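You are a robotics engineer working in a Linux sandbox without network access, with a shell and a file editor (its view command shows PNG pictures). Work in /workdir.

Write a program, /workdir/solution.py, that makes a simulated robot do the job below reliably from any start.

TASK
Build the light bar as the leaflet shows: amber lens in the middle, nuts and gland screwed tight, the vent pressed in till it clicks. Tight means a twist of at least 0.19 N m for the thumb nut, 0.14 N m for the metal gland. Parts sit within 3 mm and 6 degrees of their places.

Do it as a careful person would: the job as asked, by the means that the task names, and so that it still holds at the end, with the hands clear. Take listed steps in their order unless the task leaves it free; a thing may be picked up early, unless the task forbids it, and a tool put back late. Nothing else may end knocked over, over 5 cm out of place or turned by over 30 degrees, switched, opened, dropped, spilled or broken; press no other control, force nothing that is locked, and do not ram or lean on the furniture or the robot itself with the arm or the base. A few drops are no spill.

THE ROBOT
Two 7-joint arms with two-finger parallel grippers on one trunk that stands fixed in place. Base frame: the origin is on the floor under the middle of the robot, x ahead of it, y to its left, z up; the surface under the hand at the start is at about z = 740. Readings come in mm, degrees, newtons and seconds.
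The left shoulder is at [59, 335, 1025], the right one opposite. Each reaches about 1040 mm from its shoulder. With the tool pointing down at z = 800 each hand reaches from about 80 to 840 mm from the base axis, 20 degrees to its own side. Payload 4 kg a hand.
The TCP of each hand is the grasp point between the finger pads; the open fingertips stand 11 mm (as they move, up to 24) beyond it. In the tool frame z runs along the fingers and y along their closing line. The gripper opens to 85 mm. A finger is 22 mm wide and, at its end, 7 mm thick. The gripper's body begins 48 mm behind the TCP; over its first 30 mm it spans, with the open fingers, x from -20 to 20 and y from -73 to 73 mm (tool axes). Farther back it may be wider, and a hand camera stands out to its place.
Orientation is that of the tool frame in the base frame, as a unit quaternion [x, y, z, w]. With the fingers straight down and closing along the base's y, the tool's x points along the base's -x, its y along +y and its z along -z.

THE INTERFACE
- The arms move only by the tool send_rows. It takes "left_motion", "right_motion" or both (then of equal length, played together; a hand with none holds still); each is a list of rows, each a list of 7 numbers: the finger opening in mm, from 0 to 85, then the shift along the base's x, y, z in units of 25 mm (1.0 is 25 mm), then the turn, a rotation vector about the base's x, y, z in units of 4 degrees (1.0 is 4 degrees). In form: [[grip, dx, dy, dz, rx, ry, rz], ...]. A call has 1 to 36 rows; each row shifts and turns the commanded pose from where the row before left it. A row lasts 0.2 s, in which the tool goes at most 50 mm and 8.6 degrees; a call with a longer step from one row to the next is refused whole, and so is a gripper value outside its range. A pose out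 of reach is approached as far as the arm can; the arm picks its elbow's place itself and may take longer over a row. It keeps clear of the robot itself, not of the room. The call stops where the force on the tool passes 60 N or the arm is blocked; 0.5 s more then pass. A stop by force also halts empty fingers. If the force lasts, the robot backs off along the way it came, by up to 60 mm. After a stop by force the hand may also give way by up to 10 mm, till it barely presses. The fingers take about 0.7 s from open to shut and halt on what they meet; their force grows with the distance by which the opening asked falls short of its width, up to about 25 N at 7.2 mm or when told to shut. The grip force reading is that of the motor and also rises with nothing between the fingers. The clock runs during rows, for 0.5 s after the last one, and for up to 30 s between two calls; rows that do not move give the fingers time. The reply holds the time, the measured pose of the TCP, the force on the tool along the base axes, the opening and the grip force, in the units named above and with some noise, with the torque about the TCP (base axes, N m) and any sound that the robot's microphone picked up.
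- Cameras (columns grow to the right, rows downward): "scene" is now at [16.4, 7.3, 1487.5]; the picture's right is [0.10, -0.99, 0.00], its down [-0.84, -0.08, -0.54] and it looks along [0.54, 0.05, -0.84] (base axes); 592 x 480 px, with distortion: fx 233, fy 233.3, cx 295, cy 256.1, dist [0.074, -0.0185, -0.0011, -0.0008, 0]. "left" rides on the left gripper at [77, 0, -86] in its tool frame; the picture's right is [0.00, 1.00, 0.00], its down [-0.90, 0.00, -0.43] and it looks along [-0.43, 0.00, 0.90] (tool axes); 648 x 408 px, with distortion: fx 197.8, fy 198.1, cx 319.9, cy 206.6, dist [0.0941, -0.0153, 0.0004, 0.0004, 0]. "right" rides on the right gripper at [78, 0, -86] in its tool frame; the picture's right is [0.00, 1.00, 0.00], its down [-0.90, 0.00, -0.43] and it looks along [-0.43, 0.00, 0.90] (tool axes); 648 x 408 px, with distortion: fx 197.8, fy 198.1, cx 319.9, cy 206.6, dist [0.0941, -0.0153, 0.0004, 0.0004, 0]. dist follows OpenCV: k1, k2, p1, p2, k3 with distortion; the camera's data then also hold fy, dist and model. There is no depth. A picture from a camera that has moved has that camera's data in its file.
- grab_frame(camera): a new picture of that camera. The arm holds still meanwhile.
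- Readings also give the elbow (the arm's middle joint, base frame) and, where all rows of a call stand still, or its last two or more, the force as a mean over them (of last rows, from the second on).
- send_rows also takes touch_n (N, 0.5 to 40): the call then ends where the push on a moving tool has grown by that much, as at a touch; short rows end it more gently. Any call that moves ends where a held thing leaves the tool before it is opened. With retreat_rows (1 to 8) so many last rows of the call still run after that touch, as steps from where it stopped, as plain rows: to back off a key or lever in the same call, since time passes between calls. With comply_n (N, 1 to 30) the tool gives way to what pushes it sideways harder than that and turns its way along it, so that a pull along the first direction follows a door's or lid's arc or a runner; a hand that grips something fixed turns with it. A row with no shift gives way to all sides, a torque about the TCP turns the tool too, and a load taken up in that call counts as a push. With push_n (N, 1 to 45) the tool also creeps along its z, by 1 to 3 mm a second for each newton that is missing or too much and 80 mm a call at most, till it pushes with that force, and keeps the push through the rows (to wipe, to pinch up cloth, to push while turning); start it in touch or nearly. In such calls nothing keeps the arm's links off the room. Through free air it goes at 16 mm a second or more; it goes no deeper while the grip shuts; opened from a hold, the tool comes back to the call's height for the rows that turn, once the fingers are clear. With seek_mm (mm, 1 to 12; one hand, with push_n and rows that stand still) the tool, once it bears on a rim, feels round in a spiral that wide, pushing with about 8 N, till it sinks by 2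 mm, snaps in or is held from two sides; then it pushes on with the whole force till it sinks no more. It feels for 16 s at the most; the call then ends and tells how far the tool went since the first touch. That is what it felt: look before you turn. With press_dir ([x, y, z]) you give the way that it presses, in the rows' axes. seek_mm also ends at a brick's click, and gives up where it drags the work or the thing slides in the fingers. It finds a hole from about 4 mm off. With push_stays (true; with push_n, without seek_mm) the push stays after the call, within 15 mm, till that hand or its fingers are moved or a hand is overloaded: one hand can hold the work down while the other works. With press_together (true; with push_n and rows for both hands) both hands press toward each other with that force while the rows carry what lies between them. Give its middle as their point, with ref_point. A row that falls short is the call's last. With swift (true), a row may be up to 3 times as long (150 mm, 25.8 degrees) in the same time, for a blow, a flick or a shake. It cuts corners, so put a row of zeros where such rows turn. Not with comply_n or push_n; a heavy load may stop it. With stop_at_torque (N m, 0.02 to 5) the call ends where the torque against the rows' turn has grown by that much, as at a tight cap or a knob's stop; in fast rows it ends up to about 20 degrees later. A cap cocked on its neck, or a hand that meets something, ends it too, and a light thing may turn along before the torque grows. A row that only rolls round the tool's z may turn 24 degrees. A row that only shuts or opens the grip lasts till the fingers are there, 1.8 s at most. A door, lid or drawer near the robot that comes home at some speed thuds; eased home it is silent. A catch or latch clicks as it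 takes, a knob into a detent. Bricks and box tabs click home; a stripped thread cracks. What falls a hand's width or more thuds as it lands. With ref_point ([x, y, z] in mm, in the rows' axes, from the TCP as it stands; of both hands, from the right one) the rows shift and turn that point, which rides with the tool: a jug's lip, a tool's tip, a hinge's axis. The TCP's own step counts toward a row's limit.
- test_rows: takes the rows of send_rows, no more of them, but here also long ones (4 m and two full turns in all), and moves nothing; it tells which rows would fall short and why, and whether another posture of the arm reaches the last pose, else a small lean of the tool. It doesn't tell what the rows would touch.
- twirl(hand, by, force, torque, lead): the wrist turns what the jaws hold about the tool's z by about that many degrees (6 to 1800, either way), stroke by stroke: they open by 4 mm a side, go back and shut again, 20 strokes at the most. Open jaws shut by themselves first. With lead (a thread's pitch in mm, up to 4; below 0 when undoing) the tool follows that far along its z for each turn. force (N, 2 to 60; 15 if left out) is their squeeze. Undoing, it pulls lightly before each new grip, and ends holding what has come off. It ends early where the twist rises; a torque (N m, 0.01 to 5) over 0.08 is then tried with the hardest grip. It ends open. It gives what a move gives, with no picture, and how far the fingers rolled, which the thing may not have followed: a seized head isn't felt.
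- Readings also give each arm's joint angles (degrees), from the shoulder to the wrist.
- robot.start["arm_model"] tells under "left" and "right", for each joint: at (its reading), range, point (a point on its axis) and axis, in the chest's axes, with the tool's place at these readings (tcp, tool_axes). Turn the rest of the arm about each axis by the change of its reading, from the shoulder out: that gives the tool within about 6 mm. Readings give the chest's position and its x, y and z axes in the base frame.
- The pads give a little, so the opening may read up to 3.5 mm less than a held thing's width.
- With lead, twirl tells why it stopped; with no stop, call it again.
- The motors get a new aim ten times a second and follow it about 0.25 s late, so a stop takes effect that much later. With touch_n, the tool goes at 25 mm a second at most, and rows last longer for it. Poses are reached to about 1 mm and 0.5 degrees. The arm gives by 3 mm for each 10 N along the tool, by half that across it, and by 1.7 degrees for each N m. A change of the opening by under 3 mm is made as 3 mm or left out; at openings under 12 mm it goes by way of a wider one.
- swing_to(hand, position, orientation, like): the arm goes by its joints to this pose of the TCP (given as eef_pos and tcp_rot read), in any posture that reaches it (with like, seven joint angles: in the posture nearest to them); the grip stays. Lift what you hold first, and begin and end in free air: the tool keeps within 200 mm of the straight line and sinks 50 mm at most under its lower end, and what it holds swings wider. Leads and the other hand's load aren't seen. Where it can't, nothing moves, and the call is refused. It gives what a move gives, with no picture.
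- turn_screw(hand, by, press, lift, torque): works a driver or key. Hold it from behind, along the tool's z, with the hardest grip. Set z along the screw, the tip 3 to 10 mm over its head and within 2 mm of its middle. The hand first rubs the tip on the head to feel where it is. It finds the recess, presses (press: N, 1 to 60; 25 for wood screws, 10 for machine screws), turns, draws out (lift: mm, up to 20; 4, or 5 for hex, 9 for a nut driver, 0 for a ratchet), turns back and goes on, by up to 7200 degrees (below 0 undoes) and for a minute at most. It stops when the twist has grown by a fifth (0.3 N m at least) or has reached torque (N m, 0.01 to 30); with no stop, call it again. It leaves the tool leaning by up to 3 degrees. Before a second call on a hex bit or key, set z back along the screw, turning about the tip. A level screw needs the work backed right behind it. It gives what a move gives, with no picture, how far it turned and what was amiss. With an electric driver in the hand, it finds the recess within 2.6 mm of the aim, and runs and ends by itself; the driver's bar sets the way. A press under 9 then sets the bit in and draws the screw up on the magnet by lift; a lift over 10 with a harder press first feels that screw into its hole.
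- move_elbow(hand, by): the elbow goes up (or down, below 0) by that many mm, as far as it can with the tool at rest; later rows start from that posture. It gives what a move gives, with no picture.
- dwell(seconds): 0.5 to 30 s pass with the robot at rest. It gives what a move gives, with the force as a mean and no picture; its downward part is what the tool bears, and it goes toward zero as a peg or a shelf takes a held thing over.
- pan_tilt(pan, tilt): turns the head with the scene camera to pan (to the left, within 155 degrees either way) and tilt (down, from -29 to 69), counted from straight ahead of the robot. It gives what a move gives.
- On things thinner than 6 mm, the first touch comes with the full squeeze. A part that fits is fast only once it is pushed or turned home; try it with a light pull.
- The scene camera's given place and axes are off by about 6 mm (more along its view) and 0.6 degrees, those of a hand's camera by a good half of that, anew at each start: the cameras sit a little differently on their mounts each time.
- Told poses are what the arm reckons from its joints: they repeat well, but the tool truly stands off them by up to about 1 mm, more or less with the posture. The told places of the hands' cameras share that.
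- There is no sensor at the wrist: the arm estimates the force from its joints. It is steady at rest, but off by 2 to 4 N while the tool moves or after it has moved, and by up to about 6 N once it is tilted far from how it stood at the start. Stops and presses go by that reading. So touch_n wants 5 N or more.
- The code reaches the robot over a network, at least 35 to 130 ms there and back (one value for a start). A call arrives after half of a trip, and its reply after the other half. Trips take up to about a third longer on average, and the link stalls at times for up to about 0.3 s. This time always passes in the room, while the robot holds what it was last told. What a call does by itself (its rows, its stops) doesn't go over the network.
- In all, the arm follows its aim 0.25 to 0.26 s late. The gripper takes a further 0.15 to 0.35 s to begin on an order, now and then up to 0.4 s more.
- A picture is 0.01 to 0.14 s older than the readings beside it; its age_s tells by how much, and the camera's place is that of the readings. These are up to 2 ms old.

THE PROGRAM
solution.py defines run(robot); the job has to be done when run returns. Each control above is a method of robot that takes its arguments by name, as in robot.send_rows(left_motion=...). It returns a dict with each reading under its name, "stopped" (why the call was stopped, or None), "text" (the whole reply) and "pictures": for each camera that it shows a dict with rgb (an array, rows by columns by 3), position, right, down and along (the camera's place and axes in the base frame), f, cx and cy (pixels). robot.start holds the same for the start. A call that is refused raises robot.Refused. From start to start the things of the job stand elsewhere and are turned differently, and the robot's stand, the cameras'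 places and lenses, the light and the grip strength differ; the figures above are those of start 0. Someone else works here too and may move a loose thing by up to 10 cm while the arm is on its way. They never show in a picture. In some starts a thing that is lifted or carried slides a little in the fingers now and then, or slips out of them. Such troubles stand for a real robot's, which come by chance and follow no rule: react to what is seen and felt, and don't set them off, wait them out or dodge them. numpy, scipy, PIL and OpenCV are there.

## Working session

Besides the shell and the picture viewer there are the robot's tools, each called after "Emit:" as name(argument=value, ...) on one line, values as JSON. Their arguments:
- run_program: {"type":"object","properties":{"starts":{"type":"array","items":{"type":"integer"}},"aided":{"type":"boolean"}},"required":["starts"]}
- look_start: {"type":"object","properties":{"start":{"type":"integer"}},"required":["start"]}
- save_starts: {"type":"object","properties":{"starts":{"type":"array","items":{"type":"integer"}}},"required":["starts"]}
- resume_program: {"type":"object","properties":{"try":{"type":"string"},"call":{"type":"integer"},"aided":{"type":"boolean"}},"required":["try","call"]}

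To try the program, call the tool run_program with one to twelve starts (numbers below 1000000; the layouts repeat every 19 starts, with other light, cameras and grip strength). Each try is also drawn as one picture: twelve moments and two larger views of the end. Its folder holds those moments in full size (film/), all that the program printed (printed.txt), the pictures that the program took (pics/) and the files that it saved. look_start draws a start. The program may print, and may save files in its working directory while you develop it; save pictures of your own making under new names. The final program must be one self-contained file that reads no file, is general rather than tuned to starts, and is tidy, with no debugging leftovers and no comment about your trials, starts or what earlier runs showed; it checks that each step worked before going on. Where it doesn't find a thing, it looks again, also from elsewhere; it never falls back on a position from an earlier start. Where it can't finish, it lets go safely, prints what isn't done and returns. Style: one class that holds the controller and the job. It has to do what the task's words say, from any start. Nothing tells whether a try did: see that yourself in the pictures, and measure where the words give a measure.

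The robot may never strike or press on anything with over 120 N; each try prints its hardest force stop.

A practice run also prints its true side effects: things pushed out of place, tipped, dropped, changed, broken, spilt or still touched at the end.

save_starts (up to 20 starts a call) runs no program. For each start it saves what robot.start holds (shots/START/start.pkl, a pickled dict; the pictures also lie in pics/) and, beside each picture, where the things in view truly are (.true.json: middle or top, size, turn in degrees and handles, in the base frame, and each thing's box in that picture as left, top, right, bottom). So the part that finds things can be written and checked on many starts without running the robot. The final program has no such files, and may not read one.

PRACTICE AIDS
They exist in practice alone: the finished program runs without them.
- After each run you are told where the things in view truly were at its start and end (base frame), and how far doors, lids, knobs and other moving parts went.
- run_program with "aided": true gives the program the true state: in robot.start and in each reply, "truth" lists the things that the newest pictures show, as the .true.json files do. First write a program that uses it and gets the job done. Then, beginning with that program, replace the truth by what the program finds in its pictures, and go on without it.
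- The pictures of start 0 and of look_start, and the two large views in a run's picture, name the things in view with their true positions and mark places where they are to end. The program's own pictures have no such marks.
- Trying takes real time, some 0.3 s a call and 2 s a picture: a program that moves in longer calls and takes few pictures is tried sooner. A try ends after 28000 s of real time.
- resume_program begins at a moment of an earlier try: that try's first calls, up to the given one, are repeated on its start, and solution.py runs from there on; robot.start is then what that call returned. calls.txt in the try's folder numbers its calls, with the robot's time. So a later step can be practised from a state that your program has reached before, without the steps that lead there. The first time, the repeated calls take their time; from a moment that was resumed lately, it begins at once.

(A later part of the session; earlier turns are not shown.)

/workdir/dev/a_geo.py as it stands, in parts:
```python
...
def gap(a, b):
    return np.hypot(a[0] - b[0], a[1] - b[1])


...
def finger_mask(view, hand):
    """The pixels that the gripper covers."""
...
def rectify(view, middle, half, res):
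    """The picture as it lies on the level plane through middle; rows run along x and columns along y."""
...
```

Emit:
run_program(starts=[28,30,31,32,33,34,35,36,37], aided=true)

```text
start 28: the program ran to its end; ended at 119 s after 107 calls; force stops 0; side effects: none; picture: runs/029_start28/film.png
truly, at the start (base frame, mm): finned lamp base middle [595.0, 71.0, 759.0], turned -89.0 degrees; potted driver middle [677.0, 499.0, 751.0], turned -60.0 degrees; led module middle [473.0, 313.0, 744.0], turned 179.0 degrees; reflector cup middle [839.0, 318.0, 752.0], turned 91.0 degrees; flood lens middle [507.0, 487.0, 749.0], turned 82.0 degrees; led module middle [668.0, 373.0, 744.0], turned 140.0 degrees; reflector cup middle [400.0, 373.0, 752.0], turned 85.0 degrees; amber lens middle [662.0, 605.0, 749.0], turned -100.0 degrees; led module middle [479.0, 387.0, 744.0], turned -150.0 degrees; reflector cup middle [542.0, 555.0, 752.0], turned 14.0 degrees; flood lens middle [563.0, 330.0, 749.0], turned 62.0 degrees; lamp gasket middle [466.0, 88.0, 754.0], turned -87.0 degrees; lamp hood middle [715.0, 136.0, 761.0], turned -89.0 degrees; thumb nut middle [424.0, -167.0, 749.0], turned 57.0 degrees; thumb nut middle [733.0, -146.0, 749.0], turned -171.0 degrees; thumb nut middle [685.0, -84.0, 749.0], turned 34.0 degrees
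truly, at the end (base frame, mm): finned lamp base middle [595.0, 71.0, 759.0], turned -89.0 degrees; potted driver middle [677.0, 499.0, 751.0], turned -60.0 degrees; led module middle [473.0, 313.0, 744.0], turned 179.0 degrees; reflector cup middle [839.0, 318.0, 752.0], turned 91.0 degrees; flood lens middle [507.0, 487.0, 749.0], turned 82.0 degrees; led module middle [668.0, 373.0, 744.0], turned 140.0 degrees; reflector cup middle [400.0, 373.0, 752.0], turned 85.0 degrees; amber lens middle [662.0, 605.0, 749.0], turned -100.0 degrees; led module middle [479.0, 387.0, 744.0], turned -150.0 degrees; reflector cup middle [542.0, 555.0, 752.0], turned 14.0 degrees; flood lens middle [563.0, 330.0, 749.0], turned 62.0 degrees; lamp gasket middle [466.0, 88.0, 754.0], turned -87.0 degrees; lamp hood middle [715.0, 136.0, 761.0], turned -89.0 degrees; thumb nut middle [424.0, -167.0, 749.0], turned 57.0 degrees; thumb nut middle [733.0, -146.0, 749.0], turned -171.0 degrees; thumb nut middle [685.0, -84.0, 749.0], turned 34.0 degrees
left 8 [  0.25   1.94  -9.14   0.15   0.14  -0.13 466.01  88.53 751.24 -87.06  -0.01] 0.128 [np.float64(1.0), np.float64(1.0), np.float64(1.0), np.float64(0.98), np.float64(1.0), np.float64(1.0), np.float64(0.99), np.float64(1.0)]
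right 8 [ -3.27  -0.82   3.52   0.03  -0.18   0.22 466.22  88.63 751.49 -87.14  -0.01] 0.094 [np.float64(1.0), np.float64(0.96), np.float64(1.0), np.float64(0.99), np.float64(1.0), np.float64(0.88), np.float64(0.96), np.float64(1.0)]
SHORT [ 350.2 -290.7  952.5] [ 353.   -290.    953.49] [52.1, 5.5, 49.0, 121.6, -5.2, 54.9, -0.1]

start 30: the program ran to its end; ended at 122 s after 107 calls; force stops 0; side effects: none; picture: runs/029_start30/film.png
truly, at the start (base frame, mm): finned lamp base middle [513.0, 43.0, 759.0], turned -87.0 degrees; potted driver middle [695.0, 209.0, 751.0], turned -38.0 degrees; led module middle [527.0, 318.0, 744.0], turned -36.0 degrees; reflector cup middle [541.0, 399.0, 752.0], turned -177.0 degrees; flood lens middle [586.0, 461.0, 749.0], turned -29.0 degrees; led module middle [331.0, 421.0, 744.0], turned 39.0 degrees; reflector cup middle [421.0, 523.0, 752.0], turned -134.0 degrees; amber lens middle [396.0, 358.0, 749.0], turned 98.0 degrees; led module middle [390.0, 240.0, 744.0], turned 133.0 degrees; reflector cup middle [624.0, 273.0, 752.0], turned 48.0 degrees; flood lens middle [614.0, 187.0, 749.0], turned 5.0 degrees; lamp gasket middle [389.0, 53.0, 754.0], turned -93.0 degrees; lamp hood middle [672.0, -6.0, 761.0], turned 103.0 degrees; thumb nut middle [356.0, -317.0, 749.0], turned 143.0 degrees; thumb nut middle [443.0, -201.0, 749.0], turned 150.0 degrees; thumb nut middle [348.0, -130.0, 749.0], turned 23.0 degrees
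truly, at the end (base frame, mm): finned lamp base middle [513.0, 43.0, 759.0], turned -87.0 degrees; potted driver middle [695.0, 209.0, 751.0], turned -38.0 degrees; led module middle [527.0, 318.0, 744.0], turned -36.0 degrees; reflector cup middle [580.0, 327.0, 753.0], turned 161.0 degrees; flood lens middle [586.0, 461.0, 749.0], turned -29.0 degrees; led module middle [331.0, 421.0, 744.0], turned 39.0 degrees; reflector cup middle [421.0, 523.0, 752.0], turned -134.0 degrees; amber lens middle [396.0, 358.0, 749.0], turned 98.0 degrees; led module middle [390.0, 240.0, 744.0], turned 133.0 degrees; reflector cup middle [624.0, 273.0, 752.0], turned 48.0 degrees; flood lens middle [614.0, 187.0, 749.0], turned 5.0 degrees; lamp gasket middle [389.0, 53.0, 754.0], turned -93.0 degrees; lamp hood middle [672.0, -6.0, 761.0], turned 103.0 degrees; thumb nut middle [356.0, -317.0, 749.0], turned 143.0 degrees; thumb nut middle [443.0, -201.0, 749.0], turned 150.0 degrees; thumb nut middle [348.0, -130.0, 749.0], turned 23.0 degrees
left 8 [  0.83   4.76   6.57  -0.05   0.02   0.2  388.41  54.15 751.11 -92.72  -0.02] 0.137 [np.float64(1.0), np.float64(0.99), np.float64(0.98), np.float64(1.0), np.float64(1.0), np.float64(1.0), np.float64(1.0), np.float64(0.97)]
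right 8 [ -0.89  -1.71   4.01  -0.38   0.18   0.29 389.69  52.4  751.17 -92.78   0.  ] 0.133 [np.float64(1.0), np.float64(0.99), np.float64(1.0), np.float64(1.0), np.float64(1.0), np.float64(0.98), np.float64(0.99), np.float64(1.0)]

start 31: the program ran to its end; ended at 115 s after 107 calls; force stops 0; side effects: none; picture: runs/029_start31/film.png
truly, at the start (base frame, mm): finned lamp base middle [516.0, 51.0, 759.0], turned -90.0 degrees; potted driver middle [522.0, 380.0, 751.0], turned -168.0 degrees; led module middle [355.0, 540.0, 744.0], turned 95.0 degrees; reflector cup middle [554.0, 454.0, 752.0], turned -94.0 degrees; flood lens middle [451.0, 347.0, 749.0], turned 128.0 degrees; led module middle [440.0, 412.0, 744.0], turned -13.0 degrees; reflector cup middle [625.0, 448.0, 752.0], turned 10.0 degrees; amber lens middle [371.0, 374.0, 749.0], turned 57.0 degrees; led module middle [363.0, 273.0, 744.0], turned -129.0 degrees; reflector cup middle [435.0, 491.0, 752.0], turned 104.0 degrees; flood lens middle [649.0, 241.0, 749.0], turned 73.0 degrees; lamp gasket middle [395.0, 50.0, 754.0], turned -90.0 degrees; lamp hood middle [661.0, 40.0, 761.0], turned 93.0 degrees; thumb nut middle [443.0, -199.0, 749.0], turned 123.0 degrees; thumb nut middle [322.0, -59.0, 749.0], turned -59.0 degrees; thumb nut middle [625.0, -156.0, 749.0], turned 107.0 degrees
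truly, at the end (base frame, mm): finned lamp base middle [516.0, 51.0, 759.0], turned -90.0 degrees; potted driver middle [522.0, 380.0, 751.0], turned -168.0 degrees; led module middle [355.0, 540.0, 744.0], turned 95.0 degrees; reflector cup middle [554.0, 454.0, 752.0], turned -94.0 degrees; flood lens middle [451.0, 347.0, 749.0], turned 128.0 degrees; led module middle [440.0, 412.0, 744.0], turned -13.0 degrees; reflector cup middle [625.0, 448.0, 752.0], turned 10.0 degrees; amber lens middle [371.0, 374.0, 749.0], turned 57.0 degrees; led module middle [363.0, 273.0, 744.0], turned -129.0 degrees; reflector cup middle [435.0, 491.0, 752.0], turned 104.0 degrees; flood lens middle [649.0, 241.0, 749.0], turned 73.0 degrees; lamp gasket middle [395.0, 50.0, 754.0], turned -90.0 degrees; lamp hood middle [661.0, 40.0, 761.0], turned 93.0 degrees; thumb nut middle [443.0, -199.0, 749.0], turned 123.0 degrees; thumb nut middle [322.0, -59.0, 749.0], turned -59.0 degrees; thumb nut middle [625.0, -156.0, 749.0], turned 107.0 degrees
left 8 [ -1.45   0.93   3.86  -0.13   0.01  -0.08 394.92  49.59 751.15 -89.92   0.02] 0.146 [np.float64(1.0), np.float64(0.96), np.float64(0.93), np.float64(1.0), np.float64(1.0), np.float64(1.0), np.float64(0.98), np.float64(1.0)]
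right 8 [ -0.65  -0.14   6.22  -0.04   0.    -0.28 394.21  51.02 752.3  -90.02  -0.  ] 0.104 [np.float64(1.0), np.float64(0.99), np.float64(1.0), np.float64(0.98), np.float64(1.0), np.float64(0.95), np.float64(0.99), np.float64(1.0)]

start 32: the program ran to its end; ended at 121 s after 107 calls; force stops 0; side effects: none; picture: runs/029_start32/film.png
truly, at the start (base frame, mm): finned lamp base middle [581.0, 4.0, 759.0], turned -95.0 degrees; potted driver middle [428.0, 304.0, 751.0], turned 154.0 degrees; led module middle [653.0, 390.0, 744.0], turned 22.0 degrees; reflector cup middle [464.0, 471.0, 752.0], turned -141.0 degrees; flood lens middle [602.0, 327.0, 749.0], turned 10.0 degrees; led module middle [427.0, 233.0, 744.0], turned 57.0 degrees; reflector cup middle [688.0, 181.0, 752.0], turned -113.0 degrees; amber lens middle [722.0, 317.0, 749.0], turned -135.0 degrees; led module middle [414.0, 389.0, 744.0], turned -32.0 degrees; reflector cup middle [499.0, 277.0, 752.0], turned 162.0 degrees; flood lens middle [582.0, 241.0, 749.0], turned -112.0 degrees; lamp gasket middle [449.0, 23.0, 754.0], turned -91.0 degrees; lamp hood middle [759.0, -5.0, 761.0], turned -89.0 degrees; thumb nut middle [672.0, -332.0, 749.0], turned -117.0 degrees; thumb nut middle [536.0, -318.0, 749.0], turned -57.0 degrees; thumb nut middle [492.0, -241.0, 749.0], turned -59.0 degrees
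truly, at the end (base frame, mm): finned lamp base middle [581.0, 4.0, 759.0], turned -95.0 degrees; potted driver middle [428.0, 304.0, 751.0], turned 154.0 degrees; led module middle [653.0, 390.0, 744.0], turned 22.0 degrees; reflector cup middle [464.0, 471.0, 752.0], turned -141.0 degrees; flood lens middle [602.0, 327.0, 749.0], turned 10.0 degrees; led module middle [427.0, 233.0, 744.0], turned 57.0 degrees; reflector cup middle [688.0, 181.0, 752.0], turned -113.0 degrees; amber lens middle [722.0, 317.0, 749.0], turned -135.0 degrees; led module middle [414.0, 389.0, 744.0], turned -32.0 degrees; reflector cup middle [499.0, 277.0, 752.0], turned 162.0 degrees; flood lens middle [582.0, 241.0, 749.0], turned -112.0 degrees; lamp gasket middle [449.0, 23.0, 754.0], turned -91.0 degrees; lamp hood middle [759.0, -5.0, 761.0], turned -89.0 degrees; thumb nut middle [672.0, -332.0, 749.0], turned -117.0 degrees; thumb nut middle [536.0, -318.0, 749.0], turned -57.0 degrees; thumb nut middle [492.0, -241.0, 749.0], turned -59.0 degrees
left 8 [ -0.05  -0.89  -1.22   0.26   0.07   0.04 450.06  23.3  751.15 -90.56  -0.04] 0.124 [np.float64(1.0), np.float64(1.0), np.float64(1.0), np.float64(0.99), np.float64(1.0), np.float64(1.0), np.float64(0.97), np.float64(1.0)]
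SHORT [ 379.9  542.4 1001.9] [ 380.  540. 1000.] [-40.0, 13.3, -7.9, 99.8, 2.1, 66.9, 31.3]
right 8 [ -1.7   -2.85   4.23   0.06   0.55   0.16 449.29  22.08 751.91 -90.67  -0.05] 0.143 [np.float64(1.0), np.float64(0.99), np.float64(1.0), np.float64(0.99), np.float64(1.0), np.float64(0.98), np.float64(1.0), np.float64(1.0)]

start 33: the program ran to its end; ended at 111 s after 107 calls; force stops 0; side effects: none; picture: runs/029_start33/film.png
truly, at the start (base frame, mm): finned lamp base middle [659.0, -82.0, 759.0], turned -86.0 degrees; potted driver middle [771.0, 324.0, 751.0], turned -16.0 degrees; led module middle [489.0, 291.0, 744.0], turned 84.0 degrees; reflector cup middle [455.0, 403.0, 752.0], turned 119.0 degrees; flood lens middle [561.0, 333.0, 749.0], turned -146.0 degrees; led module middle [443.0, 171.0, 744.0], turned 4.0 degrees; reflector cup middle [520.0, 450.0, 752.0], turned -89.0 degrees; amber lens middle [644.0, 372.0, 749.0], turned -93.0 degrees; led module middle [512.0, 133.0, 744.0], turned -155.0 degrees; reflector cup middle [550.0, 253.0, 752.0], turned 105.0 degrees; flood lens middle [596.0, 138.0, 749.0], turned -68.0 degrees; lamp gasket middle [489.0, -52.0, 754.0], turned -95.0 degrees; lamp hood middle [804.0, 103.0, 761.0], turned -93.0 degrees; thumb nut middle [480.0, -357.0, 749.0], turned -138.0 degrees; thumb nut middle [811.0, -293.0, 749.0], turned 103.0 degrees; thumb nut middle [752.0, -146.0, 749.0], turned -79.0 degrees
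truly, at the end (base frame, mm): finned lamp base middle [659.0, -82.0, 759.0], turned -86.0 degrees; potted driver middle [771.0, 324.0, 751.0], turned -16.0 degrees; led module middle [489.0, 291.0, 744.0], turned 84.0 degrees; reflector cup middle [455.0, 403.0, 752.0], turned 119.0 degrees; flood lens middle [561.0, 333.0, 749.0], turned -146.0 degrees; led module middle [443.0, 171.0, 744.0], turned 4.0 degrees; reflector cup middle [520.0, 450.0, 752.0], turned -89.0 degrees; amber lens middle [644.0, 372.0, 749.0], turned -93.0 degrees; led module middle [512.0, 133.0, 744.0], turned -155.0 degrees; reflector cup middle [550.0, 253.0, 752.0], turned 105.0 degrees; flood lens middle [596.0, 138.0, 749.0], turned -68.0 degrees; lamp gasket middle [489.0, -52.0, 754.0], turned -95.0 degrees; lamp hood middle [804.0, 103.0, 761.0], turned -93.0 degrees; thumb nut middle [480.0, -357.0, 749.0], turned -138.0 degrees; thumb nut middle [811.0, -293.0, 749.0], turned 103.0 degrees; thumb nut middle [752.0, -146.0, 749.0], turned -79.0 degrees
left 8 [  1.08   3.41  -3.07   0.15  -0.04   0.09 487.31 -51.53 750.85 -95.49  -0.03] 0.184 [np.float64(1.0), np.float64(0.98), np.float64(0.96), np.float64(0.99), np.float64(1.0), np.float64(1.0), np.float64(1.0), np.float64(1.0)]
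SHORT [541.3 292.7 952.5] [543.   290.   952.85] [-27.6, 39.5, -56.0, 85.9, 33.6, 72.5, -32.7]
right 8 [  3.2    1.5    0.96  -0.14   0.54  -0.31 490.44 -52.12 751.89 -95.27  -0.04] 0.139 [np.float64(1.0), np.float64(0.98), np.float64(1.0), np.float64(1.0), np.float64(1.0), np.float64(1.0), np.float64(0.98), np.float64(1.0)]

start 34: the program ran to its end; ended at 112 s after 107 calls; force stops 0; side effects: none; picture: runs/029_start34/film.png
truly, at the start (base frame, mm): finned lamp base middle [571.0, -134.0, 759.0], turned -95.0 degrees; potted driver middle [576.0, 112.0, 751.0], turned 86.0 degrees; led module middle [433.0, 204.0, 744.0], turned 71.0 degrees; reflector cup middle [725.0, 195.0, 752.0], turned -78.0 degrees; flood lens middle [650.0, 184.0, 749.0], turned -156.0 degrees; led module middle [411.0, 280.0, 744.0], turned -52.0 degrees; reflector cup middle [489.0, 135.0, 752.0], turned 87.0 degrees; amber lens middle [519.0, 364.0, 749.0], turned 115.0 degrees; led module middle [641.0, 276.0, 744.0], turned 151.0 degrees; reflector cup middle [438.0, 361.0, 752.0], turned -44.0 degrees; flood lens middle [723.0, 128.0, 749.0], turned 44.0 degrees; lamp gasket middle [431.0, -98.0, 754.0], turned -91.0 degrees; lamp hood middle [695.0, -120.0, 761.0], turned -91.0 degrees; thumb nut middle [460.0, -310.0, 749.0], turned -70.0 degrees; thumb nut middle [383.0, -369.0, 749.0], turned -126.0 degrees; thumb nut middle [687.0, -352.0, 749.0], turned -138.0 degrees
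truly, at the end (base frame, mm): finned lamp base middle [571.0, -134.0, 759.0], turned -95.0 degrees; potted driver middle [576.0, 112.0, 751.0], turned 86.0 degrees; led module middle [433.0, 204.0, 744.0], turned 71.0 degrees; reflector cup middle [725.0, 195.0, 752.0], turned -78.0 degrees; flood lens middle [650.0, 184.0, 749.0], turned -156.0 degrees; led module middle [411.0, 280.0, 744.0], turned -52.0 degrees; reflector cup middle [489.0, 135.0, 752.0], turned 87.0 degrees; amber lens middle [519.0, 364.0, 749.0], turned 115.0 degrees; led module middle [641.0, 276.0, 744.0], turned 151.0 degrees; reflector cup middle [438.0, 361.0, 752.0], turned -44.0 degrees; flood lens middle [723.0, 128.0, 749.0], turned 44.0 degrees; lamp gasket middle [431.0, -98.0, 754.0], turned -91.0 degrees; lamp hood middle [695.0, -120.0, 761.0], turned -91.0 degrees; thumb nut middle [460.0, -310.0, 749.0], turned -70.0 degrees; thumb nut middle [383.0, -369.0, 749.0], turned -126.0 degrees; thumb nut middle [687.0, -352.0, 749.0], turned -138.0 degrees
left 8 [  1.56   2.46  -2.83  -0.01   0.28  -0.15 431.77 -98.86 751.45 -91.17   0.02] 0.152 [np.float64(1.0), np.float64(0.97), np.float64(0.93), np.float64(1.0), np.float64(1.0), np.float64(1.0), np.float64(0.97), np.float64(1.0)]
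SHORT [ 491.6 -136.2  852.5] [ 494.   -134.    853.45] [35.5, 57.6, -29.8, 55.3, 25.9, 72.8, -61.1]
right 8 [ -0.75   1.46  -6.34  -0.06   0.29   0.1  431.63 -98.18 752.57 -91.55   0.02] 0.168 [np.float64(1.0), np.float64(1.0), np.float64(1.0), np.float64(0.95), np.float64(1.0), np.float64(1.0), np.float64(0.99), np.float64(1.0)]

start 35: the program ran to its end; ended at 117 s after 107 calls; force stops 0; side effects: none; picture: runs/029_start35/film.png
truly, at the start (base frame, mm): finned lamp base middle [582.0, -51.0, 759.0], turned -90.0 degrees; potted driver middle [487.0, 124.0, 751.0], turned 89.0 degrees; led module middle [395.0, 189.0, 744.0], turned 73.0 degrees; reflector cup middle [651.0, 465.0, 752.0], turned -92.0 degrees; flood lens middle [455.0, 434.0, 749.0], turned -109.0 degrees; led module middle [497.0, 258.0, 744.0], turned -158.0 degrees; reflector cup middle [681.0, 109.0, 752.0], turned -169.0 degrees; amber lens middle [642.0, 225.0, 749.0], turned 17.0 degrees; led module middle [531.0, 182.0, 744.0], turned 98.0 degrees; reflector cup middle [767.0, 199.0, 752.0], turned 37.0 degrees; flood lens middle [596.0, 161.0, 749.0], turned 165.0 degrees; lamp gasket middle [445.0, -50.0, 754.0], turned -90.0 degrees; lamp hood middle [698.0, -105.0, 761.0], turned -89.0 degrees; thumb nut middle [397.0, -443.0, 749.0], turned 126.0 degrees; thumb nut middle [687.0, -436.0, 749.0], turned 107.0 degrees; thumb nut middle [403.0, -260.0, 749.0], turned 1.0 degrees
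truly, at the end (base frame, mm): finned lamp base middle [582.0, -51.0, 759.0], turned -90.0 degrees; potted driver middle [487.0, 124.0, 751.0], turned 89.0 degrees; led module middle [395.0, 189.0, 744.0], turned 73.0 degrees; reflector cup middle [651.0, 465.0, 752.0], turned -92.0 degrees; flood lens middle [455.0, 434.0, 749.0], turned -109.0 degrees; led module middle [497.0, 258.0, 744.0], turned -158.0 degrees; reflector cup middle [681.0, 109.0, 752.0], turned -169.0 degrees; amber lens middle [642.0, 225.0, 749.0], turned 17.0 degrees; led module middle [531.0, 182.0, 744.0], turned 98.0 degrees; reflector cup middle [767.0, 199.0, 752.0], turned 37.0 degrees; flood lens middle [596.0, 161.0, 749.0], turned 165.0 degrees; lamp gasket middle [445.0, -50.0, 754.0], turned -90.0 degrees; lamp hood middle [698.0, -105.0, 761.0], turned -89.0 degrees; thumb nut middle [397.0, -443.0, 749.0], turned 126.0 degrees; thumb nut middle [687.0, -436.0, 749.0], turned 107.0 degrees; thumb nut middle [403.0, -260.0, 749.0], turned 1.0 degrees
left 8 [ -3.78   1.8    4.92  -0.02   0.36  -0.05 444.71 -49.41 750.92 -90.06   0.02] 0.125 [np.float64(1.0), np.float64(0.97), np.float64(0.89), np.float64(1.0), np.float64(1.0), np.float64(1.0), np.float64(1.0), np.float64(1.0)]
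right 8 [ -2.38   1.65  -1.31   0.01  -0.18  -0.13 446.28 -49.78 751.69 -90.02   0.01] 0.102 [np.float64(1.0), np.float64(0.99), np.float64(1.0), np.float64(0.96), np.float64(1.0), np.float64(0.97), np.float64(0.98), np.float64(1.0)]

start 36: the program ran to its end; ended at 126 s after 107 calls; force stops 0; side effects: none; picture: runs/029_start36/film.png
truly, at the start (base frame, mm): finned lamp base middle [615.0, -21.0, 759.0], turned -87.0 degrees; potted driver middle [722.0, 206.0, 751.0], turned -80.0 degrees; led module middle [564.0, 425.0, 744.0], turned -121.0 degrees; reflector cup middle [485.0, 351.0, 752.0], turned -97.0 degrees; flood lens middle [589.0, 314.0, 749.0], turned -77.0 degrees; led module middle [474.0, 245.0, 744.0], turned 56.0 degrees; reflector cup middle [596.0, 521.0, 752.0], turned -159.0 degrees; amber lens middle [743.0, 455.0, 749.0], turned -123.0 degrees; led module middle [762.0, 311.0, 744.0], turned -93.0 degrees; reflector cup middle [653.0, 233.0, 752.0], turned 176.0 degrees; flood lens middle [582.0, 243.0, 749.0], turned -109.0 degrees; lamp gasket middle [477.0, 40.0, 754.0], turned -87.0 degrees; lamp hood middle [764.0, -7.0, 761.0], turned 104.0 degrees; thumb nut middle [884.0, -229.0, 749.0], turned 161.0 degrees; thumb nut middle [592.0, -350.0, 749.0], turned -13.0 degrees; thumb nut middle [718.0, -393.0, 749.0], turned 95.0 degrees
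truly, at the end (base frame, mm): finned lamp base middle [615.0, -21.0, 759.0], turned -87.0 degrees; potted driver middle [722.0, 206.0, 751.0], turned -80.0 degrees; led module middle [564.0, 425.0, 744.0], turned -121.0 degrees; reflector cup middle [485.0, 351.0, 752.0], turned -97.0 degrees; flood lens middle [589.0, 314.0, 749.0], turned -77.0 degrees; led module middle [474.0, 245.0, 744.0], turned 56.0 degrees; reflector cup middle [596.0, 521.0, 752.0], turned -159.0 degrees; amber lens middle [743.0, 455.0, 749.0], turned -123.0 degrees; led module middle [762.0, 311.0, 744.0], turned -93.0 degrees; reflector cup middle [653.0, 233.0, 752.0], turned 176.0 degrees; flood lens middle [582.0, 243.0, 749.0], turned -109.0 degrees; lamp gasket middle [477.0, 40.0, 754.0], turned -87.0 degrees; lamp hood middle [764.0, -7.0, 761.0], turned 104.0 degrees; thumb nut middle [884.0, -229.0, 749.0], turned 161.0 degrees; thumb nut middle [592.0, -350.0, 749.0], turned -13.0 degrees; thumb nut middle [718.0, -393.0, 749.0], turned 95.0 degrees
left 8 [  0.23  -3.63  -0.42  -0.29  -0.33  -0.18 477.53  39.14 751.04 -86.71  -0.04] 0.108 [np.float64(1.0), np.float64(0.99), np.float64(0.97), np.float64(1.0), np.float64(1.0), np.float64(1.0), np.float64(0.99), np.float64(1.0)]
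right 8 [  5.67  -2.35   1.56  -0.19  -0.02  -0.46 474.85  39.86 751.54 -86.61  -0.04] 0.128 [np.float64(1.0), np.float64(1.0), np.float64(1.0), np.float64(0.99), np.float64(0.99), np.float64(0.96), np.float64(1.0), np.float64(1.0)]

start 37: the program ran to its end; ended at 110 s after 107 calls; force stops 0; side effects: none; picture: runs/029_start37/film.png
truly, at the start (base frame, mm): finned lamp base middle [598.0, -37.0, 759.0], turned -90.0 degrees; potted driver middle [555.0, 462.0, 751.0], turned 86.0 degrees; led module middle [439.0, 332.0, 744.0], turned 138.0 degrees; reflector cup middle [353.0, 240.0, 752.0], turned -117.0 degrees; flood lens middle [592.0, 379.0, 749.0], turned 29.0 degrees; led module middle [494.0, 242.0, 744.0], turned -87.0 degrees; reflector cup middle [604.0, 266.0, 752.0], turned 174.0 degrees; amber lens middle [676.0, 278.0, 749.0], turned 75.0 degrees; led module middle [679.0, 185.0, 744.0], turned 107.0 degrees; reflector cup middle [518.0, 335.0, 752.0], turned -10.0 degrees; flood lens middle [403.0, 165.0, 749.0], turned -78.0 degrees; lamp gasket middle [475.0, -65.0, 754.0], turned -85.0 degrees; lamp hood middle [732.0, -124.0, 761.0], turned -87.0 degrees; thumb nut middle [645.0, -457.0, 749.0], turned -96.0 degrees; thumb nut middle [431.0, -261.0, 749.0], turned 88.0 degrees; thumb nut middle [692.0, -450.0, 749.0], turned 104.0 degrees
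truly, at the end (base frame, mm): finned lamp base middle [598.0, -37.0, 759.0], turned -90.0 degrees; potted driver middle [555.0, 462.0, 751.0], turned 86.0 degrees; led module middle [439.0, 332.0, 744.0], turned 138.0 degrees; reflector cup middle [353.0, 240.0, 752.0], turned -117.0 degrees; flood lens middle [592.0, 379.0, 749.0], turned 29.0 degrees; led module middle [494.0, 242.0, 744.0], turned -87.0 degrees; reflector cup middle [604.0, 266.0, 752.0], turned 174.0 degrees; amber lens middle [676.0, 278.0, 749.0], turned 75.0 degrees; led module middle [679.0, 185.0, 744.0], turned 107.0 degrees; reflector cup middle [518.0, 335.0, 752.0], turned -10.0 degrees; flood lens middle [403.0, 165.0, 749.0], turned -78.0 degrees; lamp gasket middle [475.0, -65.0, 754.0], turned -85.0 degrees; lamp hood middle [732.0, -124.0, 761.0], turned -87.0 degrees; thumb nut middle [645.0, -457.0, 749.0], turned -96.0 degrees; thumb nut middle [431.0, -261.0, 749.0], turned 88.0 degrees; thumb nut middle [692.0, -450.0, 749.0], turned 104.0 degrees
left 8 [  2.62   0.1    0.16  -0.04   0.09   0.16 475.95 -65.4  751.87 -84.64   0.06] 0.156 [np.float64(1.0), np.float64(0.98), np.float64(0.91), np.float64(1.0), np.float64(1.0), np.float64(1.0), np.float64(1.0), np.float64(1.0)]
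SHORT [519.  -34.6 854.7] [521.   -37.   853.87] [22.4, 51.9, -33.5, 69.7, 28.2, 66.5, -56.8]
right 8 [ -0.79   1.07   1.2    0.25   0.49   0.03 473.87 -65.09 750.64 -85.    -0.04] 0.145 [np.float64(1.0), np.float64(1.0), np.float64(1.0), np.float64(0.97), np.float64(1.0), np.float64(1.0), np.float64(1.0), np.float64(1.0)]
SHORT [ 377.6 -538.3 1001.2] [ 380. -540. 1000.] [-23.6, 12.4, 12.1, 101.2, -2.9, 66.7, 36.7]
```

```bash
cd /workdir && cat > tmp/D.py <<'E'
import pickle,glob,sys,numpy as np,cv2
sys.path.insert(0,'/workdir/dev')
np.set_printoptions(suppress=True, linewidth=170, precision=2)
DIRS={int(d.split('start')[1])%19:d for d in glob.glob('/workdir/runs/02[789]_start*')}
_c={}
def load(k):
    if k not in _c: _c[k]=pickle.load(open(DIRS[k]+'/log.pkl','rb'))
    return _c[k]
def mk(e,G):
    v=G.Item(**e['view']); v.rgb=v.rgb.astype(np.float32)
    v.hidden=G.finger_mask(v,G.Item(**e['hand'])) if e['hand'] else np.zeros(v.rgb.shape[:2],bool)
    return v
def truth(k):
    T=[]
    for e in load(k):
        for t in e['truth'] or []:
            if not any(u['name']==t['name'] and np.hypot(*(np.array(u['centre'][:2])-t['centre'][:2]))<3 for u in T): T.append(t)
    return T
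def mont(ims,n,path='/workdir/tmp/a.png'):
    h=max(i.shape[0] for i in ims); w=max(i.shape[1] for i in ims)
    ims=[np.pad(np.clip(i,0,255).astype(np.uint8) if i.ndim==3 else np.dstack([np.clip(i,0,255).astype(np.uint8)]*3),((0,h-i.shape[0]),(0,w-i.shape[1]),(0,0))) for i in ims]
    while len(ims)%n: ims.append(0*ims[0])
    cv2.imwrite(path,np.vstack([np.hstack(ims[j:j+n]) for j in range(0,len(ims),n)])[...,::-1])
E
cat > tmp/t1.py <<'E'
from D import *
import a_geo as G
for k in sorted(DIRS):
    T=truth(k)
    print(k,[(t['name'][-5:],[int(c) for c in t['centre']],t['yaw']) for t in T if not any(n in t['name'] for n in ('base','driver','module','cup','lens','gasket','hood','nut'))], sum('nut' in t['name'] for t in T))
print(T[0]); print([ (i,e['tag'],e['cam']) for i,e in enumerate(load(0))])
E
cd tmp && python3 t1.py
```

```text
0 [] 3
1 [] 3
2 [] 3
3 [] 3
4 [] 3
5 [] 3
6 [] 3
7 [] 3
8 [] 3
9 [] 3
10 [] 3
11 [] 3
12 [] 3
13 [] 3
14 [] 3
15 [] 3
16 [] 3
17 [] 3
18 [] 3
{'name': 'finned lamp base', 'centre': [598.0, -37.0, 759.0], 'size': [346.0, 86.0, 38.0], 'yaw': -90.0, 'tilt': 0, 'foot_top_z': [740.0, 778.0]}
[(0, 'scene', 'scene'), (1, 'cal', 'left'), (2, 'cal', 'left'), (3, 'cal', 'left'), (4, 'cal', 'left'), (5, 'cal', 'left'), (6, 'cal', 'left'), (7, 'cal', 'left'), (8, 'cal', 'left'), (9, 'base', 'left'), (10, 'hood', 'left'), (11, 'survey', 'left'), (12, 'survey', 'left'), (13, 'survey', 'left'), (14, 'cup', 'left'), (15, 'cup', 'left'), (16, 'cup', 'left'), (17, 'module', 'left'), (18, 'flood', 'left'), (19, 'amber', 'left'), (20, 'driver', 'left'), (21, 'cal', 'right'), (22, 'cal', 'right'), (23, 'cal', 'right'), (24, 'cal', 'right'), (25, 'cal', 'right'), (26, 'cal', 'right'), (27, 'cal', 'right'), (28, 'cal', 'right'), (29, 'base', 'right'), (30, 'hood',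 'right'), (31, 'survey', 'right'), (32, 'survey', 'right'), (33, 'survey', 'right'), (34, 'nut', 'right')]
```

```bash
cd /workdir/tmp && cat > t2.py <<'E'
from D import *
import a_geo as G
ims=[]
for k in map(int,sys.argv[2:]):
    L=load(k); S=[e for e in L if e['tag']=='survey' and e['cam']==sys.argv[1]]
    for e in S: 
        im=e['view']['rgb'][::-1,::-1].copy(); cv2.putText(im,str(k),(5,20),0,.6,(0,255,0),2); ims.append(im)
mont(ims,3)
E
python3 t2.py right 10 17 3 8
```

```text
(no output)
```

View /workdir/tmp/a.png

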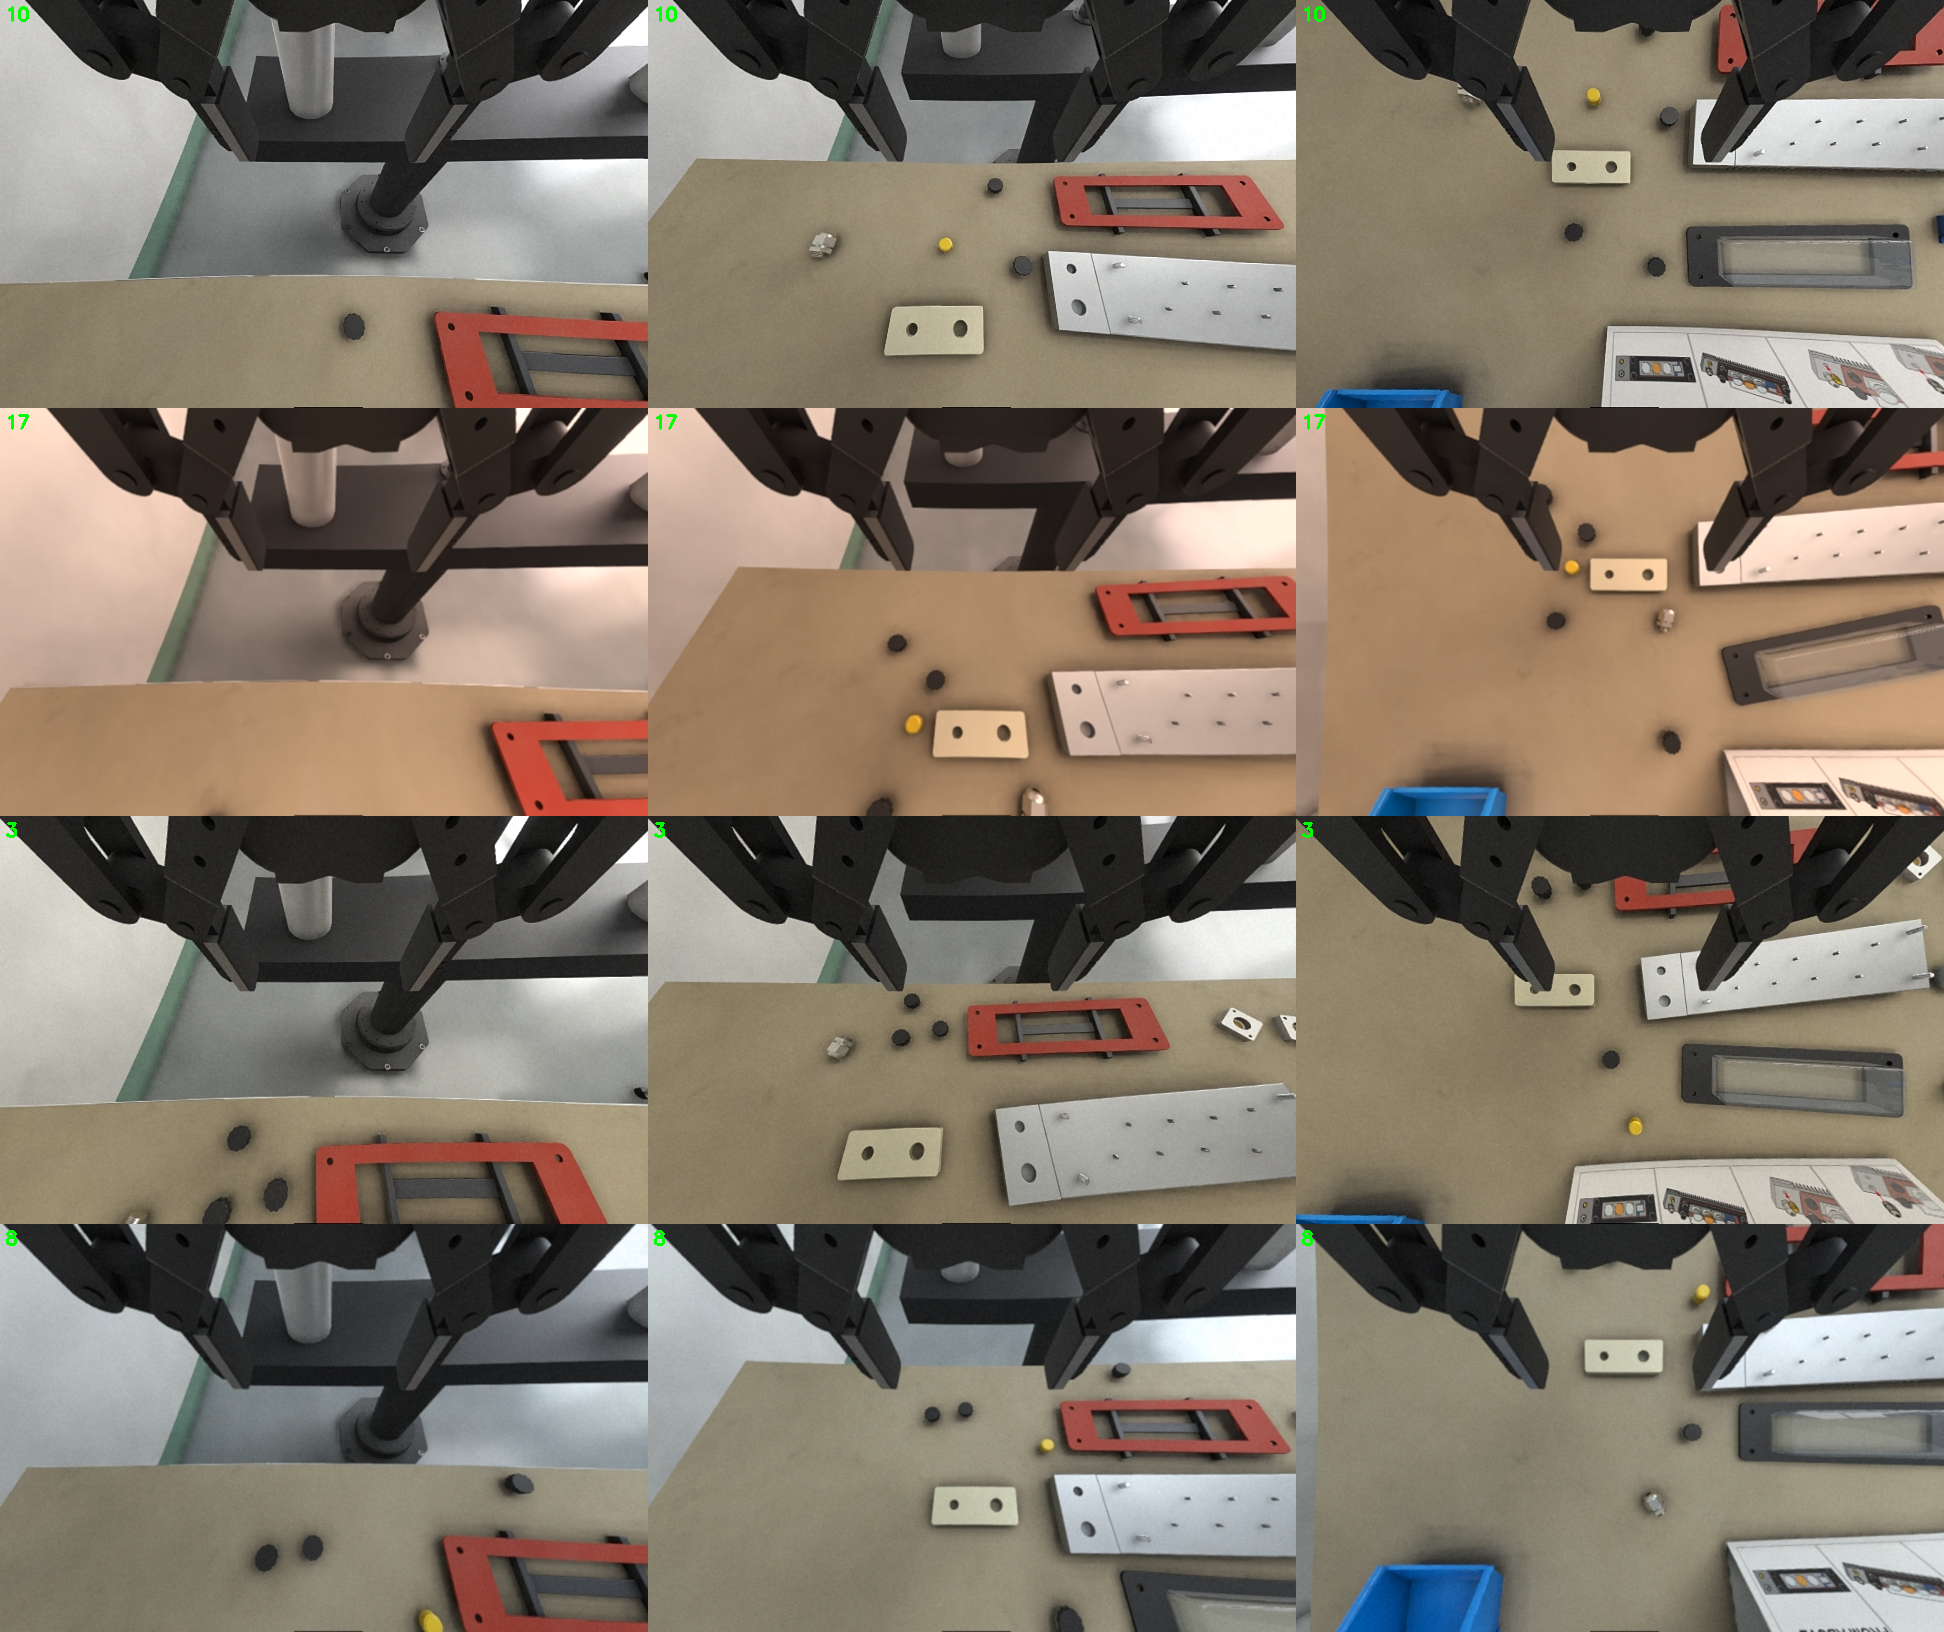

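```bash
cd /workdir/tmp && cat > t3.py <<'E'
from D import *
import a_geo as G
ims=[]
for k in range(19):
    L=load(k)
    row=[]
    for e in L:
        if e['tag'] in ('cup','module','flood','amber','driver','nut'):
            v=mk(e,G)
            c=min([t for t in e['truth'] if e['tag'] in t['name']],key=lambda t:G.gap(t['centre'],v.pos))
            im,_,_=G.rectify(v,[*c['centre'][:2],c['foot_top_z'][1]],(30,30),.6)
            row.append(im)
    row+= [0*row[0]]*(8-len(row))
    ims+=row
mont(ims,16)
E
python3 t3.py
```

```text
(no output)
```

View /workdir/tmp/a.png

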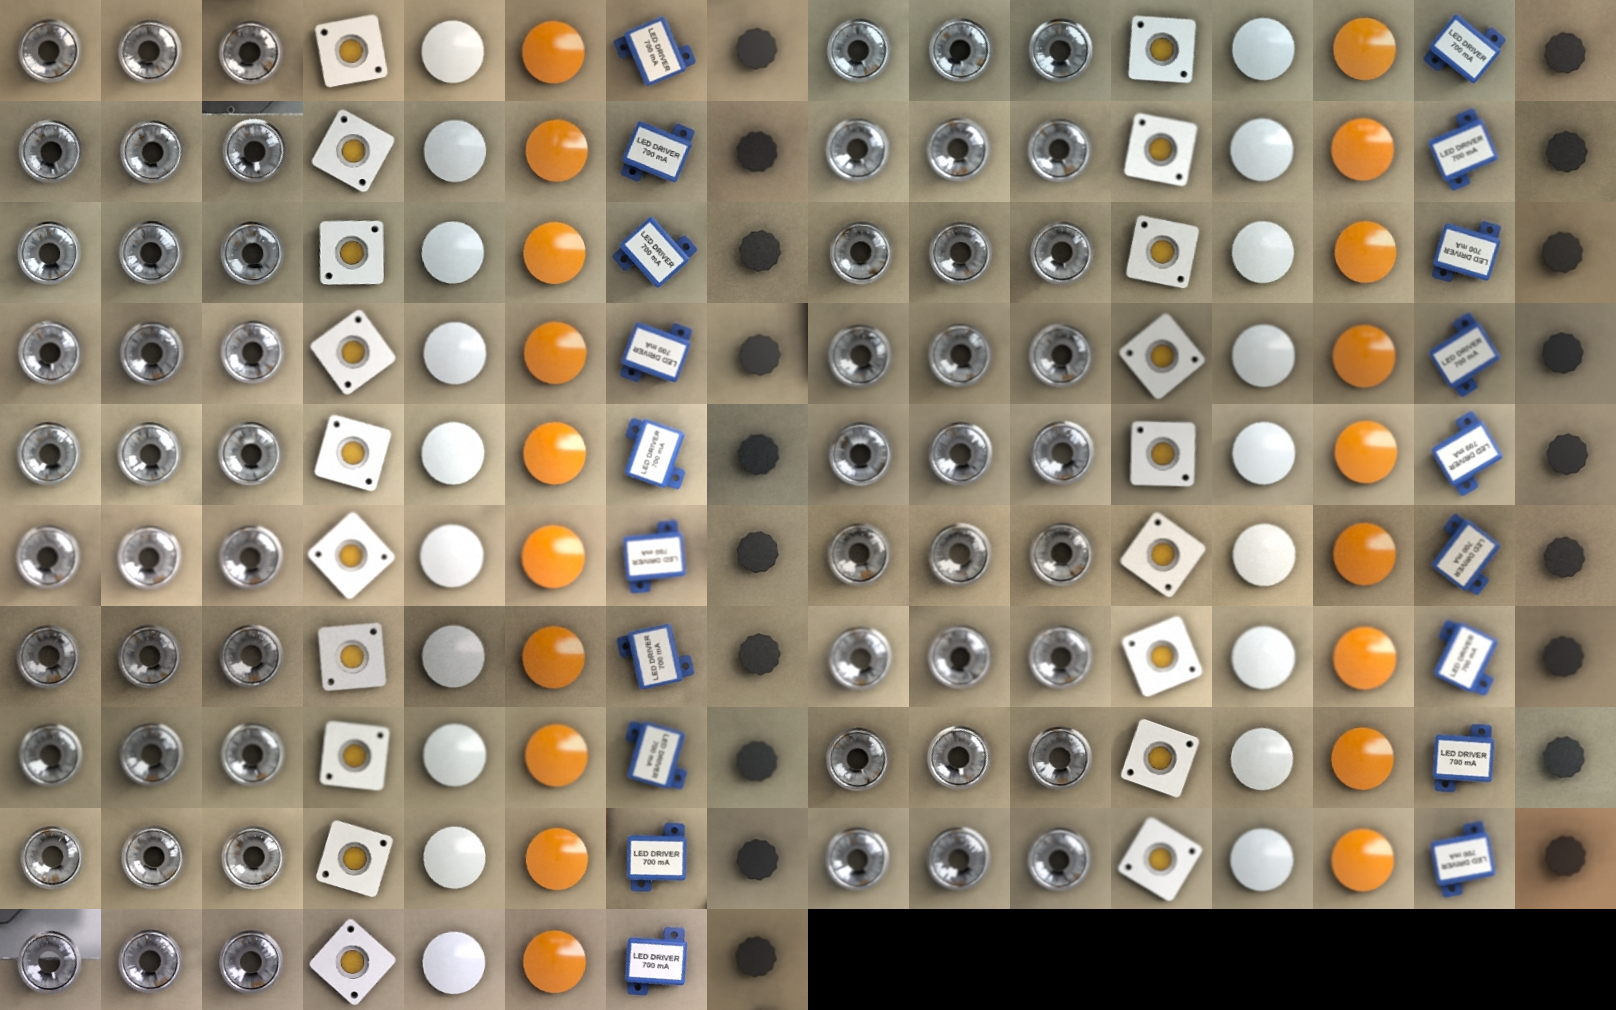

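```bash
cd /workdir/tmp && cat > t4.py <<'E'
from D import *
import a_geo as G
ims=[]
for k in range(19):
    L=load(k)
    g=[t for t in L[0]['truth'] if 'gasket' in t['name']][0]
    out={}
    for e in L:
        if e['tag'] in ('cup','module','flood','amber','driver','nut') and e['tag'] not in out:
            v=mk(e,G)
            c=min([t for t in e['truth'] if e['tag'] in t['name']],key=lambda t:G.gap(t['centre'],v.pos))
            im,ok,P=G.rectify(v,[*c['centre'][:2],c['foot_top_z'][1]],(60,60),1)
            r=np.hypot(*(P[...,:2]-c['centre'][:2]).transpose(2,0,1))
            tab=np.median(im[ok&(r>35)],0)
            def f(m):
                q=np.log((np.median(im[m],0)+5)/(tab+5)); return '%5.2f %5.2f %5.2f'%(q.mean(),q[2]-q[0],q[1]-(q[0]+q[2])/2)
            if e['tag']=='cup':
                out['cup']=f((r<16)&(r>9)); out['tab']=str(tab.astype(int))
                if k in (0,1,4,7,13,16): 
                    ims.append(G.rectify(v,[*c['centre'][:2],c['foot_top_z'][1]],(24,24),.15)[0])
            elif e['tag']=='module': out['led']=f(r<5); out['module']=f((r>12)&(r<17))
            elif e['tag']=='driver':
                b=(im[...,2]-im[...,0]>30)&(r<30); out['driver']=f(b)
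            else: out[e['tag']]=f(r<10)
    print(k,' | '.join(out.values()))
print(list(out))
mont(ims,3)
E
python3 t4.py
```

```text
0 -0.20  0.25 -0.05 | [167 149 120] | -0.35 -0.90  0.27 |  0.42  0.22 -0.04 |  0.38  0.26 -0.04 | -0.29 -1.39  0.29 | -0.44  0.97 -0.14 | -0.79  0.23 -0.05
1 -0.15  0.25 -0.04 | [164 158 135] | -0.45 -1.01  0.32 |  0.41  0.23 -0.04 |  0.28  0.26 -0.03 | -0.31 -1.28  0.23 | -0.40  0.92 -0.15 | -0.83  0.23 -0.06
2 -0.09  0.27 -0.05 | [148 138 115] | -0.36 -1.00  0.32 |  0.40  0.22 -0.04 |  0.28  0.26 -0.03 | -0.38 -1.32  0.24 | -0.53  0.99 -0.13 | -1.05  0.23 -0.06
3 -0.19  0.27 -0.05 | [178 169 141] | -0.47 -0.93  0.28 |  0.44  0.23 -0.04 |  0.34  0.28 -0.04 | -0.34 -1.27  0.20 | -0.49  1.03 -0.13 | -0.84  0.22 -0.04
4 -0.17  0.25 -0.04 | [170 162 137] | -0.41 -0.96  0.29 |  0.44  0.23 -0.04 |  0.40  0.28 -0.04 | -0.31 -1.38  0.28 | -0.44  1.00 -0.13 | -0.79  0.24 -0.04
5 -0.19  0.23 -0.04 | [169 157 130] | -0.37 -1.01  0.33 |  0.41  0.23 -0.04 |  0.36  0.26 -0.04 | -0.36 -1.37  0.27 | -0.48  0.97 -0.12 | -0.79  0.23 -0.05
6 -0.14  0.26 -0.05 | [179 165 139] | -0.35 -0.92  0.28 |  0.44  0.23 -0.04 |  0.31  0.27 -0.04 | -0.34 -1.35  0.26 | -0.47  0.95 -0.13 | -0.77  0.27 -0.03
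7 -0.15  0.25 -0.04 | [152 141 118] | -0.37 -1.03  0.32 |  0.47  0.23 -0.05 |  0.40  0.29 -0.04 | -0.32 -1.35  0.25 | -0.50  1.00 -0.14 | -0.87  0.22 -0.05
8 -0.19  0.24 -0.04 | [194 180 152] | -0.26 -0.86  0.26 |  0.37  0.24 -0.05 |  0.37  0.25 -0.04 | -0.27 -1.34  0.28 | -0.39  0.98 -0.11 | -0.89  0.24 -0.05
9 -0.18  0.26 -0.04 | [168 156 132] | -0.34 -0.92  0.27 |  0.48  0.23 -0.04 |  0.39  0.26 -0.04 | -0.34 -1.34  0.27 | -0.42  0.97 -0.12 | -0.83  0.23 -0.05
10 -0.12  0.25 -0.05 | [186 168 141] | -0.36 -0.91  0.28 |  0.35  0.27 -0.04 |  0.36  0.27 -0.04 | -0.30 -1.28  0.32 | -0.43  0.92 -0.13 | -0.79  0.23 -0.05
11 -0.25  0.22 -0.05 | [166 150 121] | -0.36 -1.00  0.33 |  0.42  0.23 -0.04 |  0.34  0.26 -0.04 | -0.28 -1.39  0.28 | -0.43  1.04 -0.14 | -0.84  0.21 -0.05
12 -0.17  0.23 -0.05 | [141 127 105] | -0.21 -0.87  0.27 |  0.36  0.23 -0.04 |  0.43  0.29 -0.04 | -0.29 -1.47  0.33 | -0.35  0.96 -0.14 | -0.80  0.24 -0.06
13 -0.18  0.24 -0.05 | [193 178 149] | -0.40 -0.97  0.31 |  0.30  0.26 -0.04 |  0.34  0.27 -0.04 | -0.34 -1.34  0.25 | -0.40  0.94 -0.13 | -0.84  0.25 -0.05
14 -0.21  0.25 -0.04 | [149 139 114] | -0.39 -0.99  0.31 |  0.45  0.23 -0.04 |  0.35  0.28 -0.04 | -0.34 -1.37  0.27 | -0.49  0.96 -0.14 | -0.86  0.23 -0.05
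15 -0.20  0.25 -0.04 | [159 145 119] | -0.47 -1.00  0.30 |  0.39  0.23 -0.04 |  0.33  0.27 -0.03 | -0.32 -1.41  0.30 | -0.52  1.05 -0.11 | -0.78  0.24 -0.05
16 -0.28  0.21 -0.05 | [183 167 139] | -0.46 -1.12  0.37 |  0.38  0.20 -0.04 |  0.39  0.27 -0.04 | -0.40 -1.36  0.27 | -0.46  1.11 -0.09 | -0.94  0.18 -0.04
17 -0.17  0.26 -0.05 | [169 157 133] | -0.34 -0.91  0.28 |  0.42  0.22 -0.04 |  0.35  0.26 -0.04 | -0.33 -1.36  0.27 | -0.43  0.96 -0.13 | -0.93  0.22 -0.05
18 -0.24  0.23 -0.04 | [167 153 137] | -0.33 -0.95  0.30 |  0.43  0.22 -0.04 |  0.37  0.26 -0.04 | -0.35 -1.39  0.28 | -0.41  0.92 -0.12 | -0.94  0.24 -0.05
['cup', 'tab', 'led', 'module', 'flood', 'amber', 'driver', 'nut']
```

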